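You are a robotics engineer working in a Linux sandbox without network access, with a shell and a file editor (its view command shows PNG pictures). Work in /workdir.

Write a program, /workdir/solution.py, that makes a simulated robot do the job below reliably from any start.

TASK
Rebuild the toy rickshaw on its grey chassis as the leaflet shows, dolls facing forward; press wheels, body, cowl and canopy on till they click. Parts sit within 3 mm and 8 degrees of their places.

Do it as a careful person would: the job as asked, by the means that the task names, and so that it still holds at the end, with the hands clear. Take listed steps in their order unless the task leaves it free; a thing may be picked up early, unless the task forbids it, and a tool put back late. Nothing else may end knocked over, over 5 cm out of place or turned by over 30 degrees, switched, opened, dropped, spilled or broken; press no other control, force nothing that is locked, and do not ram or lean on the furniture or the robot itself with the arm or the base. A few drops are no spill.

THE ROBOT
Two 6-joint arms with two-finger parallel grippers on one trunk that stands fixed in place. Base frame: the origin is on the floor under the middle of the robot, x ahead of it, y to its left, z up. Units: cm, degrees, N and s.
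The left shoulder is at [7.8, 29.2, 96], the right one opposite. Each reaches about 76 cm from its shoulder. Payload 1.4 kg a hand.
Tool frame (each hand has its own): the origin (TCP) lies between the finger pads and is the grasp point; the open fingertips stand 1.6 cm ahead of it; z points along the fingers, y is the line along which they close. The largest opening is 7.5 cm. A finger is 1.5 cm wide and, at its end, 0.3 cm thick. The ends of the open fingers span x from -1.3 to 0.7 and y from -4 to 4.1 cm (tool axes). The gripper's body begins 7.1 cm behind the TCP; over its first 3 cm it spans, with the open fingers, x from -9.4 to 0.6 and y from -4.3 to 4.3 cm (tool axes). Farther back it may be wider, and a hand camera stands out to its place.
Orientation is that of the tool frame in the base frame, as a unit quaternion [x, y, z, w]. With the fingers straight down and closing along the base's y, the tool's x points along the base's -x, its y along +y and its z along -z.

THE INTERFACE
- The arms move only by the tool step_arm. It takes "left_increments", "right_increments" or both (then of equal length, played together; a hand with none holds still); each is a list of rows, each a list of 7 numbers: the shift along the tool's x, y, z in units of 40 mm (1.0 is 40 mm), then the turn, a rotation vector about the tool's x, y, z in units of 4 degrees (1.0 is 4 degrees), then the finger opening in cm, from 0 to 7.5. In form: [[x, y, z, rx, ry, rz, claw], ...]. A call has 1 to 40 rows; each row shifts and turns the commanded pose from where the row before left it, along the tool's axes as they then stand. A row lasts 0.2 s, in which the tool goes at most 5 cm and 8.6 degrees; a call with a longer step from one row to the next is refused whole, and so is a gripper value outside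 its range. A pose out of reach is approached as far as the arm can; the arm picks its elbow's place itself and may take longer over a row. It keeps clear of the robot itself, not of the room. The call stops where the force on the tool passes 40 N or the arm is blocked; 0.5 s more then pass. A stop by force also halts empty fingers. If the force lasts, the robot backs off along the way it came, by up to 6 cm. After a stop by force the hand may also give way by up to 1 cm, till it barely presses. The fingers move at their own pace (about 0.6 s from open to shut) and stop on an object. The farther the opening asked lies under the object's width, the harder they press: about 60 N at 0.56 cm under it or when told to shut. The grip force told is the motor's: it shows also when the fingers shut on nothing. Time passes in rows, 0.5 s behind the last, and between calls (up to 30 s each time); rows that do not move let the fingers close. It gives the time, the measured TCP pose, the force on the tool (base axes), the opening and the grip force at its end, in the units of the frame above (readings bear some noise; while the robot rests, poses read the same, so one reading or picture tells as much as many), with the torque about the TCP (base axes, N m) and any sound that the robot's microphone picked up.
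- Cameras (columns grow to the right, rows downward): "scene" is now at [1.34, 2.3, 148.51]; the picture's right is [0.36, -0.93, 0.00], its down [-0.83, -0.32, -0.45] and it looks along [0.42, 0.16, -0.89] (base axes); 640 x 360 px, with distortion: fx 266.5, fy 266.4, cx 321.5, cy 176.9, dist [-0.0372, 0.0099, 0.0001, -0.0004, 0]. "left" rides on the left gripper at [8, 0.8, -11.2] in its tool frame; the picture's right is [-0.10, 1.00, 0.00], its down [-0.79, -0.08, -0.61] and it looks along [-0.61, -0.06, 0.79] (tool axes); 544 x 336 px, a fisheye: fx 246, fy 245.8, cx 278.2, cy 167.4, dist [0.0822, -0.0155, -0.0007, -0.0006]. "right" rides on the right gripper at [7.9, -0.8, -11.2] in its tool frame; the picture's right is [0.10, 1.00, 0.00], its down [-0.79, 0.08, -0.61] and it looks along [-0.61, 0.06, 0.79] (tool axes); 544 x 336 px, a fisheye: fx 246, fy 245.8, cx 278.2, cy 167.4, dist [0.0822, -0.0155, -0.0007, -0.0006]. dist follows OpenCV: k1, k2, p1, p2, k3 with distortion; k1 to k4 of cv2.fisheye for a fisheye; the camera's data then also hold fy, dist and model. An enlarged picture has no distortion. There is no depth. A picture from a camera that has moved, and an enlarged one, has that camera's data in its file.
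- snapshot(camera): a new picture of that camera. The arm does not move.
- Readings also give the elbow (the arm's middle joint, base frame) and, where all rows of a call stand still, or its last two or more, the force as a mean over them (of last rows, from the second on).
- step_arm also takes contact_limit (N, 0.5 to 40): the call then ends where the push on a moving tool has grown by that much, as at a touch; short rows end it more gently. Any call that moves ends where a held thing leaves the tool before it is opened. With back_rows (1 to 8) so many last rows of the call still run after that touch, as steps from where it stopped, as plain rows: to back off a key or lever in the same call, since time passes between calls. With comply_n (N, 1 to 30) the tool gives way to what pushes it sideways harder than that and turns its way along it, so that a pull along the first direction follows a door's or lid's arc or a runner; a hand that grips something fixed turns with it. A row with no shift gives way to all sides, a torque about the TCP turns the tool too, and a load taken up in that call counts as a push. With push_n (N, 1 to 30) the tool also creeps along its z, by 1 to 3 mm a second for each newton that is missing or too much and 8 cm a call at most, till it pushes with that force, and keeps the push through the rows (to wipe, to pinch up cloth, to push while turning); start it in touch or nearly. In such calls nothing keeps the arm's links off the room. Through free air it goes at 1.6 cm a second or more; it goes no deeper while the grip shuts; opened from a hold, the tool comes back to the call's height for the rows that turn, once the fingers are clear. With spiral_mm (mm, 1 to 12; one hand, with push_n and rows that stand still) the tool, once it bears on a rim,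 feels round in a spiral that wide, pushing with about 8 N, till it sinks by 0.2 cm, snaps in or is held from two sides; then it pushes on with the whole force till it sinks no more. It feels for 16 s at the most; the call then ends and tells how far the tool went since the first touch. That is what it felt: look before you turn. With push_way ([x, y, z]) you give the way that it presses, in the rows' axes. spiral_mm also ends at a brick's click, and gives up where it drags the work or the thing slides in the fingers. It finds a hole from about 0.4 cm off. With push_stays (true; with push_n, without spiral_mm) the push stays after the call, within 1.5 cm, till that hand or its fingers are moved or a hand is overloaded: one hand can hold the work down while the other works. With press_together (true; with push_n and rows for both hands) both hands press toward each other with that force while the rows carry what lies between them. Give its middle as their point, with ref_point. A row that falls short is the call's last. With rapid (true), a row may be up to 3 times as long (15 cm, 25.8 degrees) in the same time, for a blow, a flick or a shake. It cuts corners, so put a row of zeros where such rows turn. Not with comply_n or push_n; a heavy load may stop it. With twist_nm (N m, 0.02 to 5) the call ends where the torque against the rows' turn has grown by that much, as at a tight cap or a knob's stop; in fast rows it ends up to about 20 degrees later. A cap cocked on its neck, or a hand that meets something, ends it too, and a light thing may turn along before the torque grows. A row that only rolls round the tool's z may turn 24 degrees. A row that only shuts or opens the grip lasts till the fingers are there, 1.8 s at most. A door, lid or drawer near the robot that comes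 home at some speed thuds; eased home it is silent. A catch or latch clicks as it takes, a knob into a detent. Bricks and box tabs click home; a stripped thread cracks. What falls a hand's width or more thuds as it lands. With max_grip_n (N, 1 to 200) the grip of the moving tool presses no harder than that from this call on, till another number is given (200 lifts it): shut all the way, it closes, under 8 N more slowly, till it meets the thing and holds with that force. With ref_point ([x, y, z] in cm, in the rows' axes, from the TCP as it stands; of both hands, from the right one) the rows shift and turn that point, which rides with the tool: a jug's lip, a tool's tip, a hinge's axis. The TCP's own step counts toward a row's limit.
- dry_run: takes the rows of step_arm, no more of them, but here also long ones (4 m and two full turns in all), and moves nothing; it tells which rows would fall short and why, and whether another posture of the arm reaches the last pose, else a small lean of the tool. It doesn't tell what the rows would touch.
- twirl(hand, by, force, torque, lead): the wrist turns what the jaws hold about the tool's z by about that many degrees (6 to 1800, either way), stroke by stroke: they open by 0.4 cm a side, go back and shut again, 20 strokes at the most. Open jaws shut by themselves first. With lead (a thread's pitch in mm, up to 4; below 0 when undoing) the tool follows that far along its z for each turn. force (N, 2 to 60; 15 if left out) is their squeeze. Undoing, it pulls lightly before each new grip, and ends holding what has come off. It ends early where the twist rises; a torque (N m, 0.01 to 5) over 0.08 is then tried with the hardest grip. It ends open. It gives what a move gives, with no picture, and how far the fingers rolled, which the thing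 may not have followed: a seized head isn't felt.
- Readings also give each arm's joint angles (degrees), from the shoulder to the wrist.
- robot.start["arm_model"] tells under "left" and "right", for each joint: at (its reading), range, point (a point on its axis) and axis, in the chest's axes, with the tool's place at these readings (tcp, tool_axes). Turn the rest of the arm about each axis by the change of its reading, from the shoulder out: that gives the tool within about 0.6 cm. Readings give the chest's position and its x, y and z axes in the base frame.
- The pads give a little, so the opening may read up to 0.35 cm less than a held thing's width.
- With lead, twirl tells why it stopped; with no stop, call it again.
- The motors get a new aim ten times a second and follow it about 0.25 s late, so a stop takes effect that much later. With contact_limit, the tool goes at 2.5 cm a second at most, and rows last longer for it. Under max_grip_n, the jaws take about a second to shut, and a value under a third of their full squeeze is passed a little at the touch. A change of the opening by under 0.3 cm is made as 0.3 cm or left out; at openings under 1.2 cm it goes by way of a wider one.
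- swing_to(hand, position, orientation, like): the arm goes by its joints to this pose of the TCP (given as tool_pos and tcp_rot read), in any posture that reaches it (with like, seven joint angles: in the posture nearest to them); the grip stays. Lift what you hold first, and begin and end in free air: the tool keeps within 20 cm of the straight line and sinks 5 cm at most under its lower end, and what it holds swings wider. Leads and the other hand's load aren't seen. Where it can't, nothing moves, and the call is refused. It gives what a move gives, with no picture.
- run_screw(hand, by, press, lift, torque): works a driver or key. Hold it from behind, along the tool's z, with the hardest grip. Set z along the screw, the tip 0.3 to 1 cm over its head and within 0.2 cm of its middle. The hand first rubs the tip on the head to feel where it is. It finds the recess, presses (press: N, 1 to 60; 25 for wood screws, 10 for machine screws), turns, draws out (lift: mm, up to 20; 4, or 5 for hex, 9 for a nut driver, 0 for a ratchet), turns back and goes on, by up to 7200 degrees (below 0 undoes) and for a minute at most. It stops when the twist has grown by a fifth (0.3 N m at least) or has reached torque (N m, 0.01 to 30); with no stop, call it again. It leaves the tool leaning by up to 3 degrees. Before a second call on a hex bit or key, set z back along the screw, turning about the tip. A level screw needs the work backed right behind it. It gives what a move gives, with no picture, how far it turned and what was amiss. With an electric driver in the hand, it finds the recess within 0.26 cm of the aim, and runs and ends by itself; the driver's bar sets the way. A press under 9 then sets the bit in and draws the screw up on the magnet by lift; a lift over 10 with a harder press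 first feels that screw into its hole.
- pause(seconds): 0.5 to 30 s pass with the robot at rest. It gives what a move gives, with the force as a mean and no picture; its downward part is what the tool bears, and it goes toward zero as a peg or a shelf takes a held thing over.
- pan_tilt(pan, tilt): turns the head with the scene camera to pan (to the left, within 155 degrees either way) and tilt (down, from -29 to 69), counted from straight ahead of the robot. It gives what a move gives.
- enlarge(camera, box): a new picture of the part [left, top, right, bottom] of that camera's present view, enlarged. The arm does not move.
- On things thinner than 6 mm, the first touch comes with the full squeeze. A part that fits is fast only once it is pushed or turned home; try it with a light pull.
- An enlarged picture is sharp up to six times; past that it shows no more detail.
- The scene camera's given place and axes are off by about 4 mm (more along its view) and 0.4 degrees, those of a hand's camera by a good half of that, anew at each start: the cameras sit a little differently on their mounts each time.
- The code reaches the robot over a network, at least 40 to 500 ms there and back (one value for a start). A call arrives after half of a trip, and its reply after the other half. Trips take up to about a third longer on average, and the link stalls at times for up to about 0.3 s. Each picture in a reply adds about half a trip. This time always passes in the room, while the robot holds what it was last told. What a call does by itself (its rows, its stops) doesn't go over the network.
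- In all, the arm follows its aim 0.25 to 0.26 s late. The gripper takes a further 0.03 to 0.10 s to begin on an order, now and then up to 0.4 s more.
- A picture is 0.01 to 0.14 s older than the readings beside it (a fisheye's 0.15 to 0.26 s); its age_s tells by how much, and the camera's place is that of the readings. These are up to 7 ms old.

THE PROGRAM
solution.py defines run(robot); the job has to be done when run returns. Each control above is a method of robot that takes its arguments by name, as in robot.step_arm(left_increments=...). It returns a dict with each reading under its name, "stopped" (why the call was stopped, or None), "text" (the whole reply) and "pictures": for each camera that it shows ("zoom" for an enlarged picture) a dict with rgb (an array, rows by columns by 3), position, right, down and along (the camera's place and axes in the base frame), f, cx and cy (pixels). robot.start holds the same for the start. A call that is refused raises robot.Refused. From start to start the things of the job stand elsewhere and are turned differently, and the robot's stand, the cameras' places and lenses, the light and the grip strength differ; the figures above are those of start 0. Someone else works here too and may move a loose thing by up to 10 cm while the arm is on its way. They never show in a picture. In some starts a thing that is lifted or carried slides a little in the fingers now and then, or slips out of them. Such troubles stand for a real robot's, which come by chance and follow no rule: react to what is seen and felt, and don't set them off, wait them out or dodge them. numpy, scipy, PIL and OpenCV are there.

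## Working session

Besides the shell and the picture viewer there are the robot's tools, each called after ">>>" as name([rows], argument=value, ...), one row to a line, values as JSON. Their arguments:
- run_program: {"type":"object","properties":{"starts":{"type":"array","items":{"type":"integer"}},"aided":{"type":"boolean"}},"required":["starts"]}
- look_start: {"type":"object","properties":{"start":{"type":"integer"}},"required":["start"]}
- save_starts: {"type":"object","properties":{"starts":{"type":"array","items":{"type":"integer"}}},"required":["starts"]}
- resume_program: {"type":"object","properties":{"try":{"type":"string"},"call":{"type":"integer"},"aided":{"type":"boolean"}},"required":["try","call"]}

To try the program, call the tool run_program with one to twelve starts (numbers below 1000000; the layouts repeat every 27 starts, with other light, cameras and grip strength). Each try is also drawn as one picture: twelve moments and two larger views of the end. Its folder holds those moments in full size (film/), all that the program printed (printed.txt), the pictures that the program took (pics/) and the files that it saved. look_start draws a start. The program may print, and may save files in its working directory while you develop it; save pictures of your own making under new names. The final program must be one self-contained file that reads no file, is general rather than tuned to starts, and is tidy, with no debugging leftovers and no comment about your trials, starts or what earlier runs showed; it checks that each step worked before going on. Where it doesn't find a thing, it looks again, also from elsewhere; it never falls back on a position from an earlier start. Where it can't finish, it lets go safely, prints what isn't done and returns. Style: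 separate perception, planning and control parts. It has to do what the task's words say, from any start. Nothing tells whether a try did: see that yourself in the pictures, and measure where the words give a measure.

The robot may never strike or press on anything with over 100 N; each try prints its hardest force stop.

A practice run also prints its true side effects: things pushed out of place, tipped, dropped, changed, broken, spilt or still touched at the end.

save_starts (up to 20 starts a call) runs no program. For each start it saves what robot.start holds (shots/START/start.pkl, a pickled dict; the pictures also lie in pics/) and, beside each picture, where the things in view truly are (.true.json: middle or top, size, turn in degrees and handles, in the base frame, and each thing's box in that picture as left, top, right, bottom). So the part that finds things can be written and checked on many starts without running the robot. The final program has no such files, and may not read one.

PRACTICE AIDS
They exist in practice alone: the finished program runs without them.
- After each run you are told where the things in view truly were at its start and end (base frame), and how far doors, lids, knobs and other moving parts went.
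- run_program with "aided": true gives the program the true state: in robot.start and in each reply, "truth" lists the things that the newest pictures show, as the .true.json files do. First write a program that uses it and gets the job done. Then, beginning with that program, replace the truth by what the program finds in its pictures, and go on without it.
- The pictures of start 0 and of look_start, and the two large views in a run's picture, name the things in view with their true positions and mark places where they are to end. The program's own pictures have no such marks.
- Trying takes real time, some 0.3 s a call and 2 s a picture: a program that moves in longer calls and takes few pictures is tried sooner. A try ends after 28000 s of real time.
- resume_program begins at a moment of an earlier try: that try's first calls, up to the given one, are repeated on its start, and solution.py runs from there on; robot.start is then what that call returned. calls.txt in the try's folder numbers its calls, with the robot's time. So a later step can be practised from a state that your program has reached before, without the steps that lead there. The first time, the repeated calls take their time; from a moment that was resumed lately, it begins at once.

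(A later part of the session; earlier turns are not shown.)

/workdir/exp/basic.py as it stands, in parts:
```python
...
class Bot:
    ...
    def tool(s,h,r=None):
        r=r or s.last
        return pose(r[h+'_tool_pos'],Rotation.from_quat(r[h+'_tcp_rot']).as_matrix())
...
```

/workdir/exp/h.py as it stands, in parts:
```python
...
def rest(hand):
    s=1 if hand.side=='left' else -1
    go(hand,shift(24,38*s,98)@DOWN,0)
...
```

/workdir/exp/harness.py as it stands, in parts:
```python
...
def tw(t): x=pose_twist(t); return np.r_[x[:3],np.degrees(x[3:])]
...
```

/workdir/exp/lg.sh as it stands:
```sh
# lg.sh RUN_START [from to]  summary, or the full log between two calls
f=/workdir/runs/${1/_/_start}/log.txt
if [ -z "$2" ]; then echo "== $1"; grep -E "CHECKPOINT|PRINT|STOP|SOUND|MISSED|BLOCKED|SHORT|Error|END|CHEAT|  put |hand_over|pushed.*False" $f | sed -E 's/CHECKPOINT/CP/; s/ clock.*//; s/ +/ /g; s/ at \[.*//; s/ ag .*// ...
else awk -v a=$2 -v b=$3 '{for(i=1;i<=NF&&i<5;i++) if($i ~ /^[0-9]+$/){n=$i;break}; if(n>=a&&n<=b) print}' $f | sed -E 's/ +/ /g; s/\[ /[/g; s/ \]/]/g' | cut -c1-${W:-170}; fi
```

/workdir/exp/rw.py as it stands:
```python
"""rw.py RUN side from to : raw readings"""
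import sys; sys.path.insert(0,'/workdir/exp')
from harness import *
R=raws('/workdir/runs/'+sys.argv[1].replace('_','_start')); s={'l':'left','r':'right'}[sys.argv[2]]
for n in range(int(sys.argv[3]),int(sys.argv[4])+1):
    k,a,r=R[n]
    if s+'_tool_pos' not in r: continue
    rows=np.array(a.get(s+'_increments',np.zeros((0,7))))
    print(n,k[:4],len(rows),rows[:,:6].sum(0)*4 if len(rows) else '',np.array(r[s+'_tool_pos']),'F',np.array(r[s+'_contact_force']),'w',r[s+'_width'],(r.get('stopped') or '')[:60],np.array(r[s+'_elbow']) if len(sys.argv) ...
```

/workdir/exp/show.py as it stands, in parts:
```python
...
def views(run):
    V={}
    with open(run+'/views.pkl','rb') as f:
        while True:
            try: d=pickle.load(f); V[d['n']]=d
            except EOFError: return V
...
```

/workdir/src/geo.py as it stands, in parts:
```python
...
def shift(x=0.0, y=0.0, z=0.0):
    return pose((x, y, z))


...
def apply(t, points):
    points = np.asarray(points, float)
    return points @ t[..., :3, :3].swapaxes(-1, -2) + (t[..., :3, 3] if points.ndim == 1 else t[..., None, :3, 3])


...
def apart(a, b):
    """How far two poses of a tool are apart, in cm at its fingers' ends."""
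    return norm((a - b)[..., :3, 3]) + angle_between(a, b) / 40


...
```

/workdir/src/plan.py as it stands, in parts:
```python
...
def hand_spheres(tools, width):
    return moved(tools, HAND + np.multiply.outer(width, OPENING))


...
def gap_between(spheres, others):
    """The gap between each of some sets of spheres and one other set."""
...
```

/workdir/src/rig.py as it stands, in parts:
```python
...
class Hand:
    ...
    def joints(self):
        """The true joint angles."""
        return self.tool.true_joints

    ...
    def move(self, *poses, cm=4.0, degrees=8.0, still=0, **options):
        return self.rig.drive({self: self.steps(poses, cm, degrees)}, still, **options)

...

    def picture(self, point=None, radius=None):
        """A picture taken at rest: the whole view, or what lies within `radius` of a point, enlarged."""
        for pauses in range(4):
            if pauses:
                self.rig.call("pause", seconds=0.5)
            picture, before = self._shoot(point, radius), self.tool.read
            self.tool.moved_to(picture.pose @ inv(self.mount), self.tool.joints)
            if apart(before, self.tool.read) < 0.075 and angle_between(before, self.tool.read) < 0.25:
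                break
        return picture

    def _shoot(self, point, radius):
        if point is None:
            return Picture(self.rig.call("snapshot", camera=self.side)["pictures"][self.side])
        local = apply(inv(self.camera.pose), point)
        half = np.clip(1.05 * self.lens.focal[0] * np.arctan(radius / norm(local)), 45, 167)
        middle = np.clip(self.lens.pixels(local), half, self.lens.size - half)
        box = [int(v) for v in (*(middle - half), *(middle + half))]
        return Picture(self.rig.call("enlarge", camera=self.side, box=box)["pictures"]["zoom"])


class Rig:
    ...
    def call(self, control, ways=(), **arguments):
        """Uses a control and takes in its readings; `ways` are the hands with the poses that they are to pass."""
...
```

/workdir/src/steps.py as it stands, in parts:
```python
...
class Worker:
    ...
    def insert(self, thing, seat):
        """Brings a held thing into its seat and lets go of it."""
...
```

```bash
cd /workdir; cat src/job.py; cat exp/harness.py
```

```text
from collections import Counter
import numpy as np
from geo import *
from scout import *

DECK = 1.2
BODY_AT, COWL_AT, CANOPY_AT = shift(3.52, 0, DECK), shift(12.01, 0, DECK), shift(6.33, 0, DECK + 2.7)
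WHEELS_AT = [shift(x, side * y, 0.7) @ turn("x", -90 * side) for x, y in ((2.82, 2.56), (14.73, 0.42)) for side in (1, -1)]
MOUNTS = dict(  # for each part in the leaflet's order, what makes up its Seat
    body=("chassis", BODY_AT, (1.2, 0.8), True, 0),
    cowl=("chassis", COWL_AT, (0.8,), True, 0),
    seat=("chassis", shift(8.89, 0, DECK), (0.73,), False, 0),
    bench=("chassis", BODY_AT @ shift(-1.24, 0, 0.9), (2.3, 0.6), False, 0.2),
    handlebar=("chassis", COWL_AT @ shift(-0.9, 0, 2.68), (0.9,), False, 0),
    driver=("seat", shift(z=1.99), (0.8,), False, 0.25),
    passenger=("bench", shift(z=1.3), (0.8,), False, 0.3),
    canopy=("chassis", CANOPY_AT, (2.3, 0.5), True, 0),
    suitcase=("chassis", CANOPY_AT @ shift(-1.75, 0, 5.61), (0.8,), False, 0))
PARTS = dict(chassis=CHASSIS, body=BODY, cowl=COWL, seat=SEAT, bench=BENCH, handlebar=HANDLEBAR, driver=DRIVER,
             passenger=PASSENGER, canopy=CANOPY, suitcase=SUITCASE)


class Job:
    """Builds the rickshaw in the leaflet's order."""

    def __init__(self, robot):
        self.rig = rig = Rig(robot)
        self.eyes = Eyes(rig)
        self.worker = Worker(rig, self.eyes)
        self.parts = {name: Thing(rig, name, shape) for name, shape in PARTS.items()}
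        self.wheels = [Thing(rig, "wheel", WHEEL) for _ in WHEELS_AT]
        self.chassis = self.parts["chassis"]
        self.scout = Scout(rig, self.eyes, self.worker)
        self.stationed = False

    def steps_left(self):
        """What is still to do, in its order: a label, a method and its arguments."""
        rig, mounted = self.rig, sum(wheel not in self.rig.things for wheel in self.wheels)
        return [*[("look around", self.look_around)] * (rig.site is None),
                *((f"mount wheel {n + 1}", self.mount_wheel, at) for n, at in enumerate(WHEELS_AT) if n >= mounted),
                *[("stand the chassis on its wheels", self.station)] * (not self.is_standing()),
                *((f"mount the {name}", self.mount, name) for name in MOUNTS if not self.is_mounted(name))]

    def is_standing(self):
        return self.stationed and not self.chassis.holder and self.chassis.pose[2, 2] > 0.95

    def seat_of(self, name):
        carrier, *rest = MOUNTS[name]
        return Seat(self.parts[carrier], *rest)

    def is_mounted(self, name):
        return self.parts[name] not in self.rig.things or self.seat_of(name).holds(self.parts[name])

    def run(self):
        tries = Counter()
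        while self.steps_left() and tries[self.steps_left()[0][0]] < 7:
            label = self.steps_left()[0][0]
            tries[label] += 1
            self.attempt(label)
        self.finish()

    def attempt(self, label):
        try:
            for thing in self.rig.things:
                if not thing.found and self.rig.site is not None:
                    self.scout.find(thing)
            for _, action, *arguments in self.steps_left()[:1]:
                action(*arguments)
        except Trouble as trouble:
            print(f"Trying to {label}: {trouble}")

    def finish(self):
        """Puts down what is still held, takes the hands away and tells how things stand."""
        left = [label for label, *_ in self.steps_left()]
        for hand in self.rig.hands:
            try:
                if hand.load:
                    self.worker.set_aside(hand.load)
                self.worker.go(hand, self.worker.parking(hand))
            except Trouble as trouble:
                print(f"Clearing the {hand.side} hand: {trouble}")
        print("Not done: " + ", ".join(left) if left else "The rickshaw is built.")

    def look_around(self):
        for hand in self.rig.hands:
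            self.eyes.know_fingers(hand)
        self.scout.survey()
        self.choose_site()

    def choose_site(self):
        """Ranks the places for the vehicle, also by how many parts can be brought there without a new grasp."""
        places, costs = sites(self.rig, self.chassis)
        if not len(places):
            raise Trouble("there is no free place on the table")
        for name, (carrier, local, *_) in MOUNTS.items():
            thing = self.parts[name]
            if thing.found and thing.parent is self.rig.table and carrier == "chassis":
                seats = places @ shift(-7.5, 0, 1.05) @ local @ turn("z", np.arange(0, 360, 360 / thing.shape.alike))[:, None]
                costs = costs + carrying_costs(self.rig, thing, seats).min(0)
        order = np.argsort(costs)[:60]
        self.rig.site = places[order[0]]
        return places[order], costs[order]

    def station(self):
        """Stands the vehicle on its wheels where both hands reach it."""
        places, costs = self.choose_site()
        rest = min((rest for rest, _ in self.chassis.shape.rests), key=lambda rest: -rest[2, 2])
        if not self.worker.lay(self.chassis, [(places @ rest, 2 * (costs - costs[0]))]):
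            raise Trouble("the chassis can't be stood on its wheels")
        self.rig.site, self.stationed = pose(self.chassis.middle * [1, 1, 0] + self.rig.level * UP), True

    def merge(self, thing, seat):
        """A part that has clicked on is from now on a piece of the chassis."""
        self.chassis.shape = self.chassis.shape.joined(thing.shape, seat.local)
        self.rig.things.remove(thing)

    def mount_wheel(self, local):
        rig, worker, chassis = self.rig, self.worker, self.chassis
        seat = Seat(chassis, local, (0.8,), True, 0.4 * (abs(local[1, 3]) < 1))
        loose = [wheel for wheel in self.wheels if wheel in rig.things]
        wheel = min(loose, key=lambda wheel: (not wheel.holder, not wheel.found, norm(wheel.middle - rig.site[:3, 3])))
        presser = rig.other(chassis.holder) if chassis.holder else rig.hands[
            distances_out(rig, np.array([wheel.middle for wheel in loose])).sum(1).argmin()]
        holder = rig.other(presser)
        for _ in range(3):
            worker.fetch(chassis, lambda hand, grasps: holding_costs(grasps, local) + (0 if hand is holder else np.inf))
            worker.fetch(wheel, lambda hand, grasps: pressing_costs(grasps) + (0 if hand is presser else np.inf))
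            if chassis.holder:
                break
        else:
            raise Trouble("the chassis and a wheel can't be held at once")
        options = []
        for spin in turn("z", np.arange(0, 360, 30) - heading(inv(wheel.local)[:3, 1])):
            holding, pressing = inv(local @ spin) @ inv(chassis.local), inv(wheel.local)
            gap = gap_between(hand_spheres(pressing, presser.width + 0.8), hand_spheres(holding, holder.width))
            found = gap > 0.4 and meeting(rig, (holder, holding, holder.width), (presser, shift(z=1) @ pressing, presser.width), 45, 4)
            if found:
                options.append((found[0] + penalty(gap, 1.2, 0.4) + 3 * (local @ spin @ pressing)[0, 1] ** 2, spin, found[1] @ holding))
        if not options:
            wheel.failures.append((presser, inv(wheel.local)))
            worker.set_aside(wheel)
            raise Trouble("the hands can't meet")
        _, spin, holding = min(options, key=lambda option: option[0])
        seat = seat._replace(local=local @ spin)
        worker.go(holder, holding, still=3)
        worker.may_have_slid(chassis)
        worker.check_hold(chassis)
        worker.insert(wheel, seat)
        self.merge(wheel, seat)

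    def mount(self, name):
        rig, worker, thing, seat = self.rig, self.worker, self.parts[name], self.seat_of(name)
        seats, depths = [seat._replace(local=seat.local @ turn("z", spin)) for spin in (0, 180)[:thing.shape.alike]], seat.depths
        hand = worker.fetch(thing, lambda hand, grasps: np.min([mounting_costs(hand, thing, grasps, seat) for seat in seats], 0))
        held = present_grasp(thing)
        seat = min(seats, key=lambda seat: mounting_costs(hand, thing, held, seat)[0])
        worker.go(hand, seat.above(depths[0] + 2.5) @ held.pose[0], still=1)
        tools = seat.pose @ pose(np.outer([0, depths[0] + 1.6], UP)) @ held.pose[0]
        point, watcher = apply(seat.pose, 0.8 * UP), rig.other(hand)
        own = unit(point - apply(tools[0], hand.camera.local[:3, 3]))
        points = apply(seat.pose @ shift(z=0.5), thing.shape.corners[::1 + len(thing.shape.corners) // 16])
        worker.view(watcher, point, lambda sights: 4 * (sights @ own) ** 2 + 6 * hidden(points, sights, [(hand.tool.shape, tools[0])]),
                    keep_off=np.vstack(arm_spheres(hand, tools, hand.solve(tools)[0], hand.width + SPARE, hand.load_spheres())))
        if not any(self.eyes.measure(who, self.chassis.members, self.chassis.middle, 10)[0] for who in (watcher, hand)):
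            self.chassis.found = False
            raise Trouble("the chassis is not where it was")
        worker.insert(thing, seat)
        if seat.clicks:
            self.merge(thing, seat)
        else:
            self.check_seat(thing, seat, [hand, watcher])

    def check_seat(self, thing, seat, hands):
        """Sees how a part sits that has just been let go, and whether the other loose ones have kept their places."""
        others = [part for part in self.chassis.members if part not in (thing, *self.worker.carriers(seat))]
        thing.loosen(spread(0.1, 2, pose(thing.shape.middle)))
        for part in others:
            part.loosen(part.play(0.02, 1))
        thing.found = any(self.worker.look_at_seat(hands, thing, seat, others))
        if not seat.holds(thing):
            raise Trouble(f"the {thing.name} does not sit right")
        self.rig.belief.tell(seat.carrier, thing, seat.local, (0.04, 0.04, 0.02), (0.7, 0.7, 60))


def holding_costs(grasps, wheel_at):
    """How well grasps of the chassis suit the pressing on of a wheel."""
    tools, costs = grasps.pose, np.full(len(grasps.pose), np.inf)
    fit = np.flatnonzero((np.abs(tools[:, 2, 2]) > 0.8) & (np.abs(tools[:, 1, 1]) > 0.95))
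    spheres = hand_spheres(tools[fit], grasps.width[fit])
    gaps = np.min([WHEEL.gap(wheel_at @ shift(z=height), spheres) for height in (0, 1, 2, 3)], 0)
    axle = apply(inv(tools[fit]), wheel_at[:3, 3])
    costs[fit] = penalty(gaps, 0.8, 0.25) + 2 * penalty(-norm(axle - UP), -2, -4.5) + 2 * (axle[:, 0] < 0) + 12 * (1 - np.abs(tools[fit, 2, 2]))
    return costs


def pressing_costs(grasps):
    """How well grasps of a wheel suit pressing it on: from the spokes' side, with the fingers short of its back."""
    clear = lowest(hand_spheres(grasps.pose, grasps.width)) > 0.02
    return np.where(clear & (lean(grasps.pose) < 50), (lean(grasps.pose) / 22) ** 2, np.inf)


def carrying_costs(rig, thing, seats):
    """What it costs, beyond the cheapest grasp, to bring a thing straight from where it lies to each seat."""
    grasps, totals, least = grasps_of(thing.shape), [], np.inf
    for hand in rig.hands:
        costs = visit_costs(hand, thing.shape, grasps, thing.pose[None])[0] + grasps.cost
        best = np.argsort(costs)[:40]
        tools = seats[..., None, :, :] @ grasps.pose[best]
        totals.append((costs[best] + reach_cost(hand, tools, shift(z=3) @ tools, tools @ shift(z=-3.5))).min(-1))
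        least = min(least, costs.min())
    return np.minimum(np.min(totals, 0) - least, Ways.PUT) if np.isfinite(least) else np.zeros(seats.shape[:-2])


def mounting_costs(hand, thing, grasps, seat):
    """How well grasps suit bringing a part down on its seat."""
    tools = seat.pose @ grasps.pose
    costs = reach_cost(hand, tools, shift(z=seat.depths[0] + 1.6) @ tools, tools @ shift(z=-3.5))
    costs = np.where(lean(tools) < 80, costs + (lean(tools) / (25 if seat.clicks else 45)) ** 2, np.inf)
    return Room(hand, [thing], alone=True).crowding(costs, tools, grasps.width)
"""dev only: logging, checkpoints and truth-based stand-ins around the job"""
import sys,pickle,os,time,re,traceback
os.environ['OMP_NUM_THREADS']='1'; os.environ['OPENBLAS_NUM_THREADS']='1'
sys.path.insert(0,'/workdir/src'); sys.path.insert(0,'/workdir/exp')
import job as J, eyes as E, steps as S, rig as R
from job import *
from fake import inform,layout,NAMES,true_pose
np.set_printoptions(precision=2,suppress=True,linewidth=200)
F={}; NOW={'cap':1e9}
def say(*a):
    if 'log' not in F: F['log']=open('log.txt','a')
    print(*a,file=F['log'],flush=True)
def tw(t): x=pose_twist(t); return np.r_[x[:3],np.degrees(x[3:])]
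def start_no(): return int(re.search(r'start(\d+)',os.getcwd())[1])
def N(): return NOW['robot'].n
class Enough(BaseException): pass
class Counting:
    def __init__(s,robot,n=0): s.r=robot; s.start=robot.start; s.n=n; s.Refused=robot.Refused; s.truth=None; NOW['robot']=s
    def __getattr__(s,k):
        if k.startswith('__'): raise AttributeError(k)
        def f(**a):
            if s.n>=NOW['cap']: raise Enough()
            r=getattr(s.r,k)(**a); s.n+=1; s.last=r
            if r.get('pictures'): s.truth=r.get('truth')
            with open('raw.pkl','ab') as g: pickle.dump((s.n,k,a,{x:v for x,v in r.items() if x not in('pictures','truth','arm_model')}),g)
            if 'out of reach' in r.get('text',''): say('   SHORT',s.n,r['text'][r['text'].index('out of reach'):][:200].split('\n')[0])
            if r.get('stopped'): say('   STOP',s.n,r['stopped'][:150])
            if k=='pause': say('   PAUSE',s.n)
            if r.get('heard'): say('   SOUND',s.n,r['heard'])
            return r
        return f
def truth_of(th):
    T=[t for t in NOW['robot'].truth or [] if NAMES.get(t['name'])==th.name]
    return min(T,key=lambda t:norm(t['centre']-th.middle)) if T else None
def name_of(rig,th): return getattr(th,'name',None) or 'tool_'+[h.side for h in rig.hands if h.tool is th][0]
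def wrapm(cls,k,before=None,after=None):
    g=getattr(cls,k)
    def f(self,*a,**kw):
        if before: before(self,*a,**kw)
        r=g(self,*a,**kw)
        if after: after(self,r,*a,**kw)
        return r
    setattr(cls,k,f)
def note(rig,hand,things):
    v=inv(hand.camera.pose)
    d=dict(n=N(),side=hand.side,camera=hand.camera.pose,things=[rig.scenery.index(t) for t in things if t in rig.scenery],placed=[(name_of(rig,t),v@t.pose) for t in rig.scenery],widths={h.side:h.width for h in rig.hands},merged=list(NOW['job'].merged),truth=NOW['robot'].truth,guess=NOW.pop('guess',None))
    with open('views.pkl','ab') as f: pickle.dump(d,f)
def instrument():
    fit0=Eyes.fit
    def fit(self,*a,**k): r=fit0(self,*a,**k); NOW.setdefault('fits',[]).append(r); return r
    Eyes.fit=fit
    take0=Eyes.take_in
    def take_in(self,picture,hand,th,*a,**k):
        NOW['fits']=[]; m=pose(th.shape.middle); before=inv(hand.camera.pose)@th.pose@m
        NOW.setdefault('guess',{})[name_of(self.rig,th)]=(before@inv(m),self.rig.belief.doubt(hand.camera,th))
        r=take0(self,picture,hand,th,*a,**k); fs=NOW['fits']
        say(f'    see {N()} {hand.side[0]} {name_of(self.rig,th)}','' if r else 'hidden' if r is None else 'MISSED','ag',*[f'{f.agreement:.2f}' for f in fs],f'ext {fs[0].extent:.0f} sur {fs[0].surprise:.1f}' if fs else '',tw(inv(before)@inv(hand.camera.pose)@th.pose@m))
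        return r
    Eyes.take_in=take_in
    wrapm(Eyes,'measure',after=lambda s,r,hand,things,*a,**k:note(s.rig,hand,things))
    for k in('take','put','hand_over'):
        wrapm(Worker,k,before=lambda s,th,st,k=k:say(' ',k,N(),th.name,st.hand.side,'w',round(st.width,2),'at',apply(st.grasp,(0,0,1.52)),'z',st.grasp[:3,2],'x',st.grasp[:3,0],'' if st.place is None else st.place[:3,3]))
    wrapm(Hand,'grip',after=lambda h,r,w,**k:say('    grip',N(),h.side,round(w,2),'->',h.width,h.rig.reply[h.side+'_gripper_force'],h.force))
    wrapm(Worker,'view',after=lambda s,r,h,*a,**k:say('    view',N(),h.side,r,h.camera.pose[:3,3]))
    wrapm(Hand,'creep',after=lambda h,r,goal,*a,**k:r or say('    BLOCKED',N(),h.side,tw(inv(goal)@h.tool.pose),h.force))
    def pushing(s,th,seat,*a): NOW['push']=(th,seat,th.holder.force); say('    push',N(),th.name,'off',tw(inv(seat.pose)@th.pose))
    wrapm(Worker,'push_home',before=pushing,after=lambda s,r,th,seat,*a:(NOW.pop('push'),say('    pushed',N(),r)))
    def drove(rig,r,*a,**k):
        if 'push' in NOW:
            th,seat,f0=NOW['push']
            if th.holder: say('      ',N(),tw(inv(seat.pose)@th.pose),'F',(th.holder.force-f0)@seat.pose[:3,:3])
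    wrapm(Rig,'drive',after=drove)
    wrapm(Job,'merge',before=lambda s,th,seat:s.merged.append((th.name,seat.local)))
    def settled(s,th,seat):
        a,b=truth_of(th),truth_of(s.chassis); say('  SEATED',N(),th.name,'seen',tw(inv(seat.pose)@th.pose),'truth',a and (a['centre'],a['yaw'],a['tilt']),b and (b['centre'],b['yaw'],b['tilt']),
          'rel',apply(inv(true_pose(b,CHASSIS)),true_pose(a,th.shape)[:3,3]) if a and b and b['tilt']<3 else '')
    wrapm(Job,'merge',before=settled)
    cs=Job.check_seat
    def check_seat(s,th,seat,*a):
        try: cs(s,th,seat,*a)
        finally: settled(s,th,seat)
    Job.check_seat=check_seat
    def attempt(s,label,*a): save(s,label.replace(' ','_'))
    wrapm(Job,'attempt',before=attempt)
    J.print=lambda *a:say('PRINT',N(),*a)
def save(job,tag):
    r=job.rig.robot; job.rig.robot=None; job.n=r.n; reply=job.rig.reply; job.rig.reply={k:v for k,v in reply.items() if k!='pictures'}
    pickle.dump(job,open(f'state_{r.n}.pkl','wb')); job.rig.robot=r; job.rig.reply=reply; say('CHECKPOINT',tag,'call',r.n,'clock',reply['clock'],'cpu',round(time.process_time()))
def shape_of(name,merged=()):
    sh={**PARTS,'wheel':WHEEL,'white':TRAY,'cream':TRAY,'tray':TRAY,'leaflet':LEAFLET,'block':BLOCK}[name]
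    if name=='chassis':
        for n,local in merged: sh=sh.joined(shape_of(n),local)
    return sh
def restore(robot,path):
    job=pickle.load(open(path,'rb')); job.rig.robot=Counting(robot,job.n); NOW['job']=job
    for h in job.rig.hands: h.tool.__dict__.setdefault('lag',0.)
    for t in job.rig.things: t.shape=shape_of(t.name,job.merged)
    return job
def cheat():
    def survey(self):
        inform(NOW['job'],layout(start_no()%27))
    def find(self,th):
        rig=self.rig; W=NOW['job'].worker
        for h in sorted(rig.hands,key=lambda h:h.load is not None):
            W.view(h,th.middle*[1,1,0]+rig.level*UP,lambda s:3*(1+s[:,2]),(30,36)); h.picture(); t=truth_of(th)
            if t:
                say('  CHEAT find',t); th.place(rig.table,inv(rig.table.pose)@true_pose(t,PARTS.get(th.name,WHEEL)),spread(.3,4)); th.found=True; return
        raise Trouble('not found')
    Scout.survey,Scout.find=survey,find
def main(robot,aided=True,state=None,cap=900):
    NOW['cap']=cap
    import cv2; cv2.setNumThreads(1)
    instrument()
    if aided: cheat()
    if state: job=restore(robot,state)
    else: job=NOW['job']=Job(Counting(robot)); job.merged=[]
    try: job.run()
    except Enough: say('PRINT',N(),'ENOUGH')
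    except Exception: say(traceback.format_exc()); raise
    say('END',N(),job.rig.reply['clock'],round(time.process_time()))
def raws(run):
    out={}
    with open(run+'/raw.pkl','rb') as f:
        while True:
            try: n,k,a,r=pickle.load(f); out[n]=(k,a,r)
            except EOFError: return out
```

```bash
cd /workdir; python - <<'E'
import re
s=open('src/rig.py').read()
old=s[s.index("    def picture(self, point=None"):s.index("        if point is None:\n            return Picture")]
new='''    def rest(self):
        """Waits till the arm is still; stretched out, it swings on after a move."""
        for _ in range(5):
            before = self.tool.read
            self.rig.call("pause", seconds=0.5)
            if apart(before, self.tool.read) < 0.05:
                break

    def picture(self, point=None, radius=None):
        """A picture taken at rest: the whole view, or what lies within `radius` of a point, enlarged."""
        if self.joints[2] < 48:
            self.rest()
'''
s=s.replace(old,new)
open('src/rig.py','w').write(s)
E
W=80 L=200 bash exp/lg.sh 026_13 505 560 | head -90; K=1.1 C=3 python exp/show.py 026_13 522 523 526 527 2>&1 | tail -3
```

```text
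 PAUSE 506
 see 507 r chassis ag 0.69 0.69 0.69 ext 45 sur 0.3 [-0. -0.01 -0. 0.01 0.01 -0.
 see 507 r body ag 0.93 ext 43 sur 1.8 [0.05 0.02 -0.04 0. -0.11 -0.05]
 PAUSE 510
 PAUSE 512
 PAUSE 514
 see 515 l chassis ag 0.91 ext 10 sur 0.6 [-0. -0.04 0.01 -0.05 0. -0.03]
 see 515 l body ag 0.88 ext 39 sur 0.3 [-0. -0. -0. 0. 0.01 0.01]
 PAUSE 517
 PAUSE 519
 PAUSE 521
 see 522 r chassis ag 0.69 0.69 0.67 ext 43 sur 0.5 [0. -0.01 0. 0.02 0. -0.03]
 see 522 r body ag 0.95 ext 43 sur 1.4 [0.05 0. -0. -0.04 -0.04 -0.04]
 see 524 l chassis ag 0.91 ext 10 sur 0.5 [0.02 -0. -0. 0. -0.01 -0.01]
 see 524 l body ag 0.91 ext 40 sur 0.4 [-0. -0. -0. 0. 0.01 0.01]
 PAUSE 526
 PAUSE 528
 PAUSE 530
 see 531 r chassis ag 0.70 0.70 0.68 ext 42 sur 0.2 [0. -0. 0.01 -0. -0.01 0.01]
 see 531 r body ag 0.91 ext 43 sur 0.7 [0.01 -0.02 0.01 -0.01 -0.03 -0.03]
 BLOCKED 534 left [-0. -0.03 -0.22 -0. 0.38 -0.11] [0.9 -0.5 5.8]
 see 536 l chassis ag 0.86 ext 11 sur 0.7 [0.05 0.04 0. 0.03 -0.02 -0.09]
 see 536 l body ag 0.90 ext 40 sur 0.2 [-0.01 -0. -0.01 -0.01 0.09 0.06]
 PAUSE 538
 PAUSE 540
 PAUSE 542
 see 543 r chassis ag 0.72 0.72 0.72 ext 49 sur 0.6 [-0.03 -0.02 -0. 0.03 0.03 0
 see 543 r body ag 0.93 ext 43 sur 1.2 [0.04 0.01 -0.02 0.04 -0.12 -0.05]
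 see 544 l chassis ag 0.89 ext 11 sur 0.6 [0.01 0. 0. 0.01 -0.01 -0.01]
 see 544 l body ag 0.90 ext 40 sur 0.4 [-0. -0. -0. -0.01 0.02 0.02]
 see 545 r chassis ag 0.70 0.71 0.71 ext 48 sur 0.7 [-0.01 -0. 0.01 0.02 -0.02 -
 see 545 r body ag 0.87 ext 43 sur 1.5 [-0.02 -0.01 0.01 0.01 0.01 -0.06]
 see 549 l chassis ag 0.90 ext 10 sur 0.5 [-0.01 -0.03 0. -0.03 0.02 -0.02]
 see 549 l body ag 0.90 ext 40 sur 0.2 [-0. -0. -0. -0. 0.01 0.02]
 PAUSE 551
 PAUSE 553
 PAUSE 555
 see 556 r chassis ag 0.67 0.70 0.70 ext 42 sur 0.2 [0. 0. 0. -0.02 -0.01 0.]
 see 556 r body ag 0.90 ext 43 sur 0.7 [0.02 -0. 0.02 -0.03 -0.04 -0.]
 STOP 557 stopped in row 3 (left hand): the force on the tool changed by as much
 BLOCKED 558 left [-0.08 -0.03 -0.28 -0.14 -0.52 -0.33] [0.8 -0.9 3.5]
 see 560 l chassis ag 0.85 ext 11 sur 0.2 [0.01 -0. 0.01 0. -0. -0.1]
 see 560 l body ag 0.90 ext 40 sur 0.3 [-0.01 -0. -0.01 -0.03 0.14 0.07]
    f=fs[calls.index(n)-len(calls)] if n else f'{run}/pics/000_{cam}.png'; d=json.load(open(f[:-4]+'.json')); d['rgb']=cv2.imread(f)[...,::-1].copy(); return Picture(d)
         ~~~~~~~~~~~^^^
ValueError: 523 is not in list
```

```bash
cd /workdir; K=1.1 C=2 python exp/show.py 026_13 531 531r 524 524r 2>&1 | tail -3; cat exp/show.py
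```

```text
"""show.py RUN N...  overlays of the belief on the pictures of these calls -> /tmp/a.png"""
import sys,json,glob; sys.path.insert(0,'/workdir/exp')
from harness import *
import cv2
def rundir(r): return glob.glob(f'/workdir/runs/*{r}')[-1] if '_' not in r[:1] else r
def views(run):
    V={}
    with open(run+'/views.pkl','rb') as f:
        while True:
            try: d=pickle.load(f); V[d['n']]=d
            except EOFError: return V
def picture(run,n,cam='*'):
    calls=[int(l.split()[0]) for l in open(run+'/calls.txt') if 'enlarge' in l or 'snapshot' in l]
    fs=sorted((f for f in glob.glob(f'{run}/pics/*.png') if '/000_' not in f),key=lambda f:int(f.split('/')[-1].split('_')[0]))
    f=fs[calls.index(n)-len(calls)] if n else f'{run}/pics/000_{cam}.png'; d=json.load(open(f[:-4]+'.json')); d['rgb']=cv2.imread(f)[...,::-1].copy(); return Picture(d)
CACHE={}
def placed(d):
    out=[]
    for n,t in d['placed']:
        key=(n,len(d['merged']) if n=='chassis' else 0)
        if n.startswith('tool'): sh=gripper(round(d['widths'][n[5:]],2))
        else: sh=CACHE[key]=CACHE.get(key) or shape_of(n,d['merged'])
        out.append((sh,t))
    return out
def overlay(p,P,idx,k=1,gain=.7):
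    im=cv2.resize((255*(p.rgb[...,::-1]/255.)**gain).astype(np.uint8),None,fx=k,fy=k,interpolation=cv2.INTER_CUBIC)
    for i in idx:
        o=Outline(p,*P[i],[x for j,x in enumerate(P) if j!=i],500)
        if not len(o): continue
        o.search(3); gap,m=o.match(np.zeros(len(o)),1.5)
        for u,g,mm,dd in zip(o.pixel,gap,m,o.distinct):
            c=(0,255,0) if (abs(g)<1.5 and mm>0.05) else ((0,0,255) if dd else (255,160,0))
            cv2.circle(im,(int(((u[0]+.5)*k-.5)*16),int(((u[1]+.5)*k-.5)*16)),13,c,-1,cv2.LINE_AA,4)
    return im[::-1,::-1].copy()
def sheet(ims,cols=3,f='/tmp/a.png'):
    H=max(i.shape[0] for i in ims); W=max(i.shape[1] for i in ims); ims=[np.pad(i,((0,H-i.shape[0]),(0,W-i.shape[1]),(0,0))) for i in ims]
    cols=min(cols,len(ims)); ims+=[ims[0]*0]*(-len(ims)%cols)
    cv2.imwrite(f,np.vstack([np.hstack(ims[i:i+cols]) for i in range(0,len(ims),cols)]))
if __name__=='__main__':
    ims=[]; k=float(os.environ.get('K',1))
    for a in sys.argv[1:]:
        if '_' in a: run='/workdir/runs/'+a.replace('_','_start'); V=views(run); continue
        raw=a.endswith('r'); n=int(a.rstrip('r')); p=picture(run,n)
        im=overlay(p,placed(V[n]),V[n]['things'],k) if n in V and not raw else overlay(p,[],[],k)
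        cv2.putText(im,a,(4,16),0,.6,(0,255,255),2); ims.append(im)
    sheet(ims,int(os.environ.get('C',3)))
```

View /tmp/a.png

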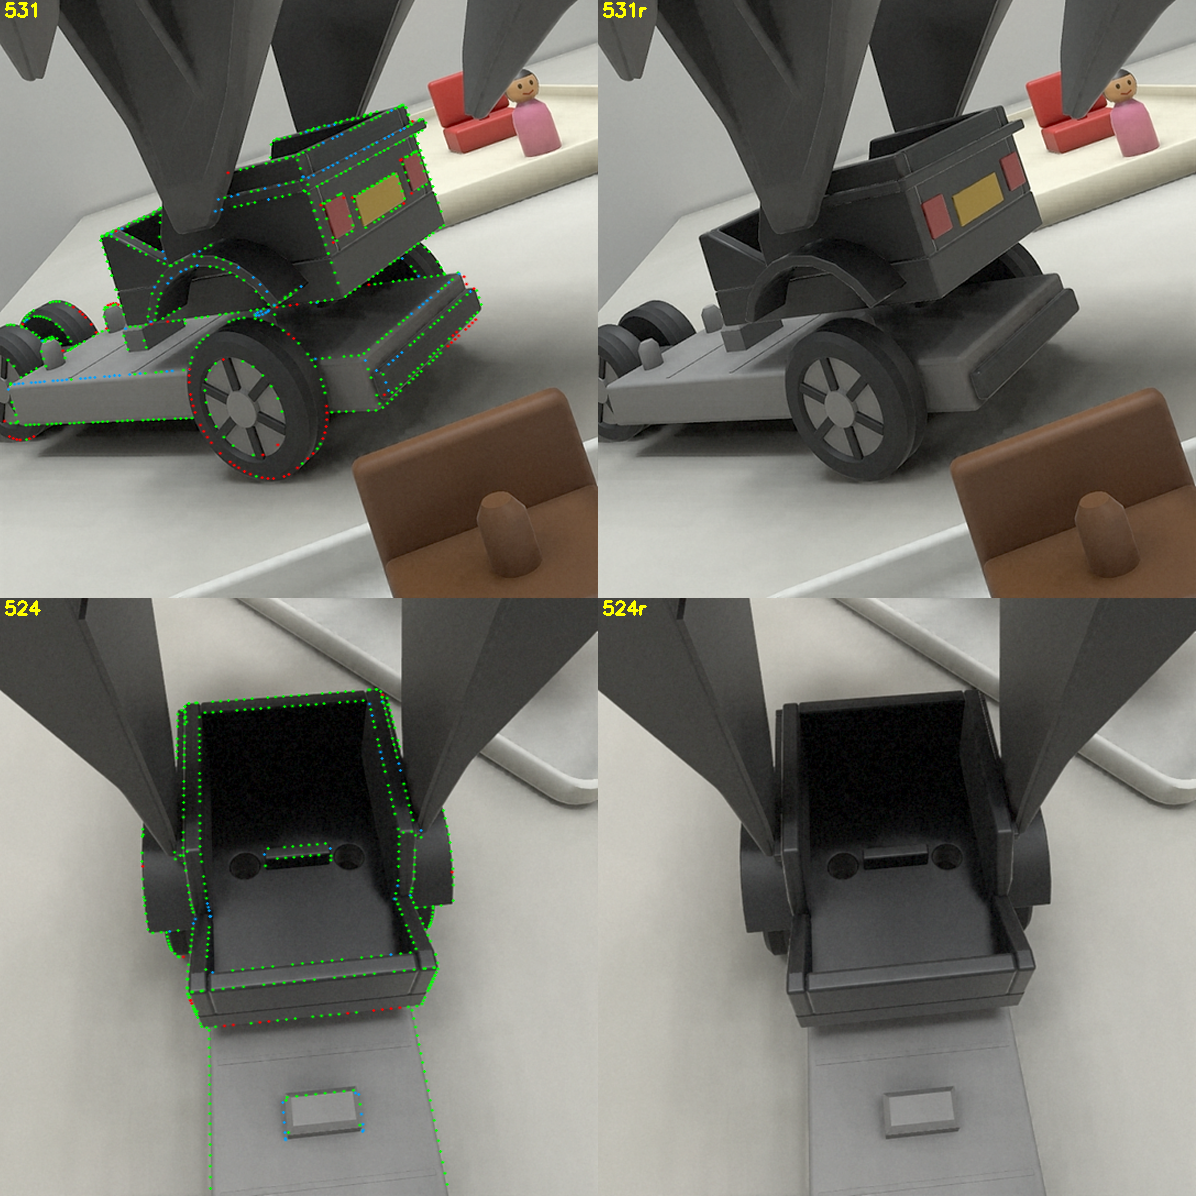

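```bash
cd /workdir; python exp/rw.py 026_13 l 500 560 | grep -v pause | head -40; ls runs/026_start13/film runs/026_start13/*.pkl; grep -n "CHECKPOINT\|view\|PRINT\|BLOCKED" runs/026_start13/log.txt | tail -40 | cut -c1-130
```

```text
502 paus 0  [40.3   2.23 81.66] F [ 0.5 -0.7 -0.1] w 5.4  
504 paus 0  [40.3   2.23 81.66] F [ 0.5  0.1 -0.9] w 5.4  
506 paus 0  [40.3   2.23 81.67] F [-0.4  0.3 -0.1] w 5.4  
508 step 3 [-0.13  0.15  0.12  0.34 -0.55 -0.55] [40.51  2.26 81.55] F [-0.1 -0.9 -1. ] w 5.4  
510 paus 0  [40.52  2.26 81.55] F [-0.3 -0.4 -0.3] w 5.4  
512 paus 0  [40.52  2.26 81.55] F [-0.7 -0.5 -1.2] w 5.4  
514 paus 0  [40.53  2.26 81.56] F [0.  0.4 0.1] w 5.4  
517 paus 0  [40.53  2.26 81.56] F [-0.6 -1.  -1.2] w 5.4  
519 paus 0  [40.53  2.26 81.56] F [ 0.6  0.6 -0.7] w 5.4  
521 paus 0  [40.54  2.26 81.57] F [-0.7 -0.5 -0.2] w 5.4  
523 step 3 [ 0.02 -0.17  0.23 -0.1   0.12  0.25] [40.4   2.16 81.44] F [ 1.5 -0.4  1. ] w 5.4  
526 paus 0  [40.4   2.16 81.44] F [ 1.1 -0.2  1.2] w 5.4  
528 paus 0  [40.39  2.16 81.44] F [1.  0.  0.9] w 5.4  
530 paus 0  [40.39  2.16 81.44] F [ 0.3 -0.6  1.6] w 5.4  
532 step 3 [-0.01 -0.    0.3  -0.15  0.27  0.13] [40.39  2.13 81.37] F [-1.   0.9  4.1] w 5.4  
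533 step 3 [ 0.    0.02  0.23 -0.19  0.16  0.14] [40.4   2.09 81.32] F [-0.9  0.4  5.4] w 5.4  
534 step 1 [-0.03 -0.04 -0.18  0.02  0.38 -0.14] [40.41  2.12 81.35] F [ 0.9 -0.5  5.8] w 5.4  
535 step 4 [-0.06  0.18 -0.93 -0.04 -0.39 -0.09] [40.43  2.11 81.85] F [-0.5  0.4  0.3] w 5.4  
538 paus 0  [40.43  2.1  81.86] F [-0.9 -0.3 -0.6] w 5.4  
540 paus 0  [40.43  2.1  81.86] F [-0.6  0.  -0.1] w 5.4  
542 paus 0  [40.44  2.09 81.86] F [-0.3 -0.1 -0.5] w 5.4  
546 step 3 [ 0.06  0.19  0.29  0.45 -0.38 -0.13] [40.54  2.25 81.57] F [ 0.9 -0.1 -0.2] w 5.4  
547 step 3 [ 0.07 -0.05  0.02 -0.12 -0.11 -0.08] [40.43  2.35 81.58] F [ 1.  -1.3  0. ] w 5.4  
548 step 3 [-0.08 -0.09  0.04 -0.12 -0.11 -0.02] [40.46  2.31 81.54] F [ 0.1 -0.1 -0.1] w 5.4  
551 paus 0  [40.46  2.31 81.54] F [ 0.6  0.2 -0.8] w 5.4  
553 paus 0  [40.46  2.31 81.54] F [-0.8 -0.2  0.3] w 5.4  
555 paus 0  [40.46  2.31 81.54] F [0.6 0.  0. ] w 5.4  
557 step 3 [-0.01 -0.07  0.4  -0.1  -0.02  0.01] [40.45  2.18 81.45] F [ 1.7 -1.4  2.4] w 5.4 stopped in row 3 (left hand): the force on the tool changed  
558 step 1 [-0.12 -0.08  0.12 -0.18 -0.33 -0.33] [40.42  2.09 81.43] F [ 0.8 -0.9  3.5] w 5.4  
559 step 4 [-0.    0.2  -0.86  0.1   0.52  0.07] [40.49  2.32 82.01] F [-0.1  0.6  0.1] w 5.4  
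runs/026_start13/raw.pkl
runs/026_start13/state_0.pkl
runs/026_start13/state_171.pkl
runs/026_start13/state_2.pkl
runs/026_start13/state_363.pkl
runs/026_start13/state_443.pkl
runs/026_start13/state_452.pkl
runs/026_start13/state_454.pkl
runs/026_start13/state_733.pkl
runs/026_start13/state_94.pkl
runs/026_start13/views.pkl

runs/026_start13/film:
00_0s.png
01_35s.png
02_73s.png
03_108s.png
04_151s.png
05_211s.png
06_265s.png
07_364s.png
08_499s.png
09_615s.png
10_719s.png
11_818s.png
1:CHECKPOINT look_around call 0 clock 0.0 cpu 1
4:CHECKPOINT mount_wheel_1 call 2 clock 0.0 cpu 2
66:CHECKPOINT mount_wheel_2 call 94 clock 91.8 cpu 6
137:CHECKPOINT mount_wheel_3 call 171 clock 174.1 cpu 9
257:CHECKPOINT mount_wheel_4 call 363 clock 352.0 cpu 18
315:CHECKPOINT stand_the_chassis_on_its_wheels call 443 clock 434.4 cpu 22
320:CHECKPOINT mount_the_body call 452 clock 451.6 cpu 25
323:PRINT 454 Trying to mount the body: the body is not where it was
324:CHECKPOINT mount_the_body call 454 clock 456.0 cpu 26
325:    view 455 left True [ 54.23  40.2  103.61]
338:    view 482 right True [ 40.16 -23.16  83.12]
374:    BLOCKED 534 left [-0.   -0.03 -0.22 -0.    0.38 -0.11] [ 0.9 -0.5  5.8]
394:    BLOCKED 558 left [-0.08 -0.03 -0.28 -0.14 -0.52 -0.33] [ 0.8 -0.9  3.5]
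416:    BLOCKED 589 left [ 0.04  0.01 -0.32  0.02  0.28  0.07] [-0.7 -0.2  0.4]
439:    BLOCKED 622 left [ 0.08  0.07 -0.21 -0.18  0.16 -0.01] [ 0.3 -1.4  6.4]
481:    BLOCKED 691 left [-0.06 -0.04 -0.19  0.14  0.08 -0.12] [-0.4  0.8  1.7]
508:    BLOCKED 732 left [ 0.03  0.01 -0.18 -0.15  0.07 -0.12] [-0.3 -0.4  6.7]
509:PRINT 733 Trying to mount the body: the body does not go home
510:CHECKPOINT mount_the_body call 733 clock 688.5 cpu 41
511:    view 735 right True [ 39.93 -23.49  82.63]
539:    BLOCKED 780 left [-0.05 -0.08 -0.23  0.3   0.19  0.09] [-1.7  1.5 -0.3]
564:    BLOCKED 819 left [ 0.06  0.01 -0.21 -0.   -0.65 -0.  ] [ 1.5 -1.6  5.4]
587:    BLOCKED 849 left [ 0.03  0.02 -0.26 -0.08 -0.16 -0.14] [ 0.  -0.8  3.5]
615:    BLOCKED 894 left [-0.17  0.02 -0.31  0.16  0.1   0.16] [-0.9  0.4  0.1]
620:PRINT 900 ENOUGH
```

```bash
cd /workdir; cat > /tmp/t.py <<'E'
import sys; sys.path.insert(0,'/workdir/exp')
from show import *
run='/workdir/runs/026_start13'; V=views(run); d=V[531]
P={n:d['camera']@t for n,t in d['placed']}
L,R=P['tool_left'],P['tool_right']
print(L,R,sep='\n')
a,b=hand_spheres(L,5.4),hand_spheres(R,7.5)
print(gap_between(a,b))
print('right tips in left tool',apply(inv(L)@R,[[0,3.75,1.5],[0,-3.75,1.5]]))
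print('body rel chassis',tw(inv(P['chassis']@shift(3.52,0,1.2))@P['body']))
print('left tips in chassis',apply(inv(P['chassis'])@L,[[0,2.76,1.52],[0,-2.76,1.52]]))
print('chassis',P['chassis'])
print([t for t in d['truth'] if 'chassis' in t['name'] or 'body' in t['name']])
print(d['merged'])
E
python /tmp/t.py; python - <<'E'
import cv2,numpy as np
a=cv2.imread('/workdir/runs/026_start13/film/08_499s.png'); b=cv2.imread('/workdir/runs/026_start13/film/09_615s.png'); print(a.shape); cv2.imwrite('/tmp/a.png',np.hstack([a,b]))
E
```

```text
[[-0.76  0.65 -0.   40.23]
 [ 0.65  0.76 -0.03  2.86]
 [-0.02 -0.02 -1.   81.16]
 [ 0.    0.    0.    1.  ]]
[[-0.38 -0.91 -0.15 40.85]
 [-0.54  0.08  0.84 -9.84]
 [-0.75  0.4  -0.52 83.71]
 [ 0.    0.    0.    1.  ]]
4.104454465490786
right tips in left tool [[ -4.94 -10.51  -3.  ]
 [-10.5   -6.5    0.04]]
body rel chassis [ 0.01 -0.    1.25  0.13  0.27  0.14]
left tips in chassis [[ 3.28 -2.78  4.57]
 [ 3.26  2.74  4.58]]
chassis [[-0.76 -0.65  0.02 42.62]
 [ 0.65 -0.76  0.01  0.64]
 [ 0.01  0.02  1.   75.03]
 [ 0.    0.    0.    1.  ]]
[{'name': 'rickshaw chassis', 'centre': [37.4, 6.2, 76.0], 'size': [15.7, 5.0, 2.0], 'yaw': 139.0, 'tilt': 0, 'foot_top_z': [75.0, 77.0]}, {'name': 'rear body', 'centre': [40.5, 3.5, 79.0], 'size': [7.3, 7.4, 3.2], 'yaw': 139.0, 'tilt': 1, 'foot_top_z': [77.4, 80.7]}]
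[('wheel', array([[ 0.  , -1.  ,  0.  ,  2.82],
       [ 0.  ,  0.  ,  1.  ,  2.56],
       [-1.  , -0.  ,  0.  ,  0.7 ],
       [ 0.  ,  0.  ,  0.  ,  1.  ]])), ('wheel', array([[ 0.  , -1.  ,  0.  ,  2.82],
       [ 0.  ,  0.  , -1.  , -2.56],
       [ 1.  ,  0.  ,  0.  ,  0.7 ],
       [ 0.  ,  0.  ,  0.  ,  1.  ]])), ('wheel', array([[-0.5 ,  0.86,  0.  , 14.73],
       [-0.  , -0.  ,  1.  ,  0.42],
       [ 0.86,  0.5 ,  0.  ,  0.7 ],
       [ 0.  ,  0.  ,  0.  ,  1.  ]])), ('wheel', array([[ 0.5 ,  0.86,  0.  , 14.73],
       [-0.  ,  0.  , -1.  , -0.42],
       [-0.86,  0.5 ,  0.  ,  0.7 ],
       [ 0.  ,  0.  ,  0.  ,  1.  ]]))]
(400, 640, 3)
```

```bash
cd /workdir; for s in 0 7 11; do echo == $s; awk '/CHECKPOINT mount_the_body/{f=1} /CHECKPOINT mount_the_cowl/{f=0} f' runs/026_start$s/log.txt | grep -v "PAUSE\|see\|STOP" | cut -c1-150 | sed 's/  */ /g' | tail -24; done; awk '/CHECKPOINT mount_the_body/{f=1} f' runs/026_start13/log.txt | grep -A8 "push " | cut -c1-150 | sed 's/  */ /g' | head -20
```

```text
== 0
CHECKPOINT mount_the_body call 327 clock 362.0 cpu 21
 take 327 body left w 5.52 at [-0.45 0. 2.12] z [-0.31 0. -0.95] x [-0.95 0. 0.31] 
 grip 340 left 0 -> 5.38 60.3 [-0.5 0.4 1.8]
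 view 345 right True [29.23 -7.52 82.15]
 BLOCKED 386 left [ 0.24 0. -0.15 -0.31 0.49 0.02] [-0.3 0.3 -0.3]
 BLOCKED 419 left [ 0.27 -0.08 -0.07 0.3 0.8 0.14] [ 3.1 -0.4 4.7]
 push 449 body off [ 0.06 0.02 0.93 -0.12 -0.13 -0.07]
 450 [-0.04 0.07 0.81 -0.12 -0.13 -0.11] F [ 0.21 -0.6 -0.1 ]
 451 [ 0.09 0. 0.66 -0. -0.13 0.01] F [-1.35 0.18 2.48]
 452 [ 0.04 0. 0.47 -0.1 -0.01 -0.1 ] F [-0.72 0.29 0.59]
 453 [ 0. 0.04 0.23 -0.11 -0.12 -0.14] F [-0.72 0.09 0.89]
 454 [-0. 0.02 0.07 -0.1 -0.01 -0.07] F [-1.27 -0.32 3.88]
 455 [-0.04 0.02 0.05 -0.11 0.1 -0.1 ] F [-0.19 -0.2 4.9 ]
 456 [-0.07 0.02 0.03 -0.1 0.21 -0.09] F [0.63 0.31 9.01]
 457 [-0.19 -0.01 0.01 -0.19 0.46 0.05] F [ 4.17 -0.33 13.28]
 458 [-0.21 -0. -0.03 -0.08 0.68 0.08] F [ 1.88 -0.77 12.74]
 459 [-0.25 -0.02 -0.1 -0.29 0.8 0.16] F [ 4.84 -1.42 15.59]
 SOUND 460 snap
 460 [-0.26 -0.04 -0.22 -0.29 0.91 0.21] F [ 1.29 -1.18 18.23]
 461 [-0.38 0.02 -0.05 -0.27 1.02 0.27] F [ 1.44 -1.18 4.23]
 pushed 461 True
 grip 463 left 6.47 -> 6.51 0.1 [-0.5 0.5 0. ]
== 7
CHECKPOINT mount_the_body call 347 clock 425.2 cpu 23
 take 347 body left w 5.52 at [-0.37 0. 2.11] z [-0.16 0. -0.99] x [-0.99 0. 0.16] 
 grip 364 left 0 -> 5.38 57.9 [1.7 0. 1.6]
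 view 369 right True [12.55 11.16 93.27]
 BLOCKED 393 left [ 0.11 -0.09 -0.21 -0.2 -0.16 0.04] [ 1.5 -1.2 0.9]
 push 439 body off [ 0.01 0.1 0.89 0.12 -0. 0.2 ]
 440 [ 0.01 -0.02 0.69 -0.29 0.04 0.06] F [-2.04 0.86 0.52]
 441 [ 0.06 0.03 0.53 -0.19 0.09 0.17] F [-0.11 0.99 0.01]
 442 [ 0.03 0.02 0.38 -0.21 0.09 0.07] F [ 0.88 -0.29 0.09]
 443 [ 0.03 0. 0.26 -0.11 0.15 0.06] F [-0.3 0.6 3.41]
 444 [-0. -0.01 0.19 -0.15 0.25 0.06] F [1.53 0.87 6.41]
 445 [-0.06 0.06 0.14 0.09 0.26 -0.02] F [ 2.16 0.68 10.6 ]
 446 [-0.1 0.09 0.11 0.29 0.37 0.02] F [ 3.01 1.07 13.31]
 447 [-0.1 0.06 0.04 0.23 0.47 0.02] F [ 2.1 0.09 14.7 ]
 SOUND 448 snap
 448 [-0.11 0.1 -0.1 0.34 0.52 0. ] F [ 1.94 -1.59 16.37]
 449 [-0.2 0.12 0.09 0.42 0.83 0.06] F [-1.12 -0.18 2.4 ]
 pushed 449 True
 grip 451 left 6.47 -> 6.5 0.2 [-1.5 0.5 -0.4]
== 11
CHECKPOINT mount_the_body call 362 clock 450.8 cpu 26
 take 362 body left w 5.52 at [-0.3 0. 2.1] z [ 0. 0. -1.] x [1. 0. 0.] 
 grip 371 left 0 -> 5.41 51.7 [-2.3 0.4 0.4]
 view 378 right True [ 38.53 -21.09 82.72]
 push 429 body off [ 0.04 -0.02 0.93 -0. 0.02 -0.07]
 430 [ 0.03 -0.01 0.68 0.02 -0.1 -0.11] F [ 1.16 0.32 -0.02]
 431 [-0.07 0. 0.53 0. 0.02 -0.12] F [0.82 0.95 0.17]
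 432 [-0.02 -0.01 0.33 0.01 0.01 -0.08] F [ 1.81 0.56 -0.63]
 433 [-0.03 0.02 0.16 0.01 0.01 -0.07] F [1.7 1.5 1.26]
 434 [ 0.02 0. 0.06 0.01 0.01 -0.09] F [0.9 0.08 4.69]
 435 [ 0.03 0.01 0.01 0.03 -0.1 -0.09] F [0.82 0.93 5.88]
 436 [ 0.04 0.01 -0.02 0.03 -0.1 -0.13] F [ 0.1 -0.15 9.2 ]
 437 [ 0.09 0.02 -0.07 0.05 -0.21 -0. ] F [-1.12 0.73 12.9 ]
 438 [ 0.11 0.02 -0.1 0.05 -0.21 -0.02] F [-1.29 1.03 15.8 ]
 SOUND 439 snap
 439 [ 0.06 -0.02 -0.21 -0.07 -0.12 -0.06] F [-1.19 2.79 16.36]
 440 [ 0.05 -0.02 -0.05 -0.15 -0.36 -0.07] F [2.53 1.09 3.06]
 pushed 440 True
 grip 442 left 6.5 -> 6.5 0.1 [ 0. -0.1 0.2]
```

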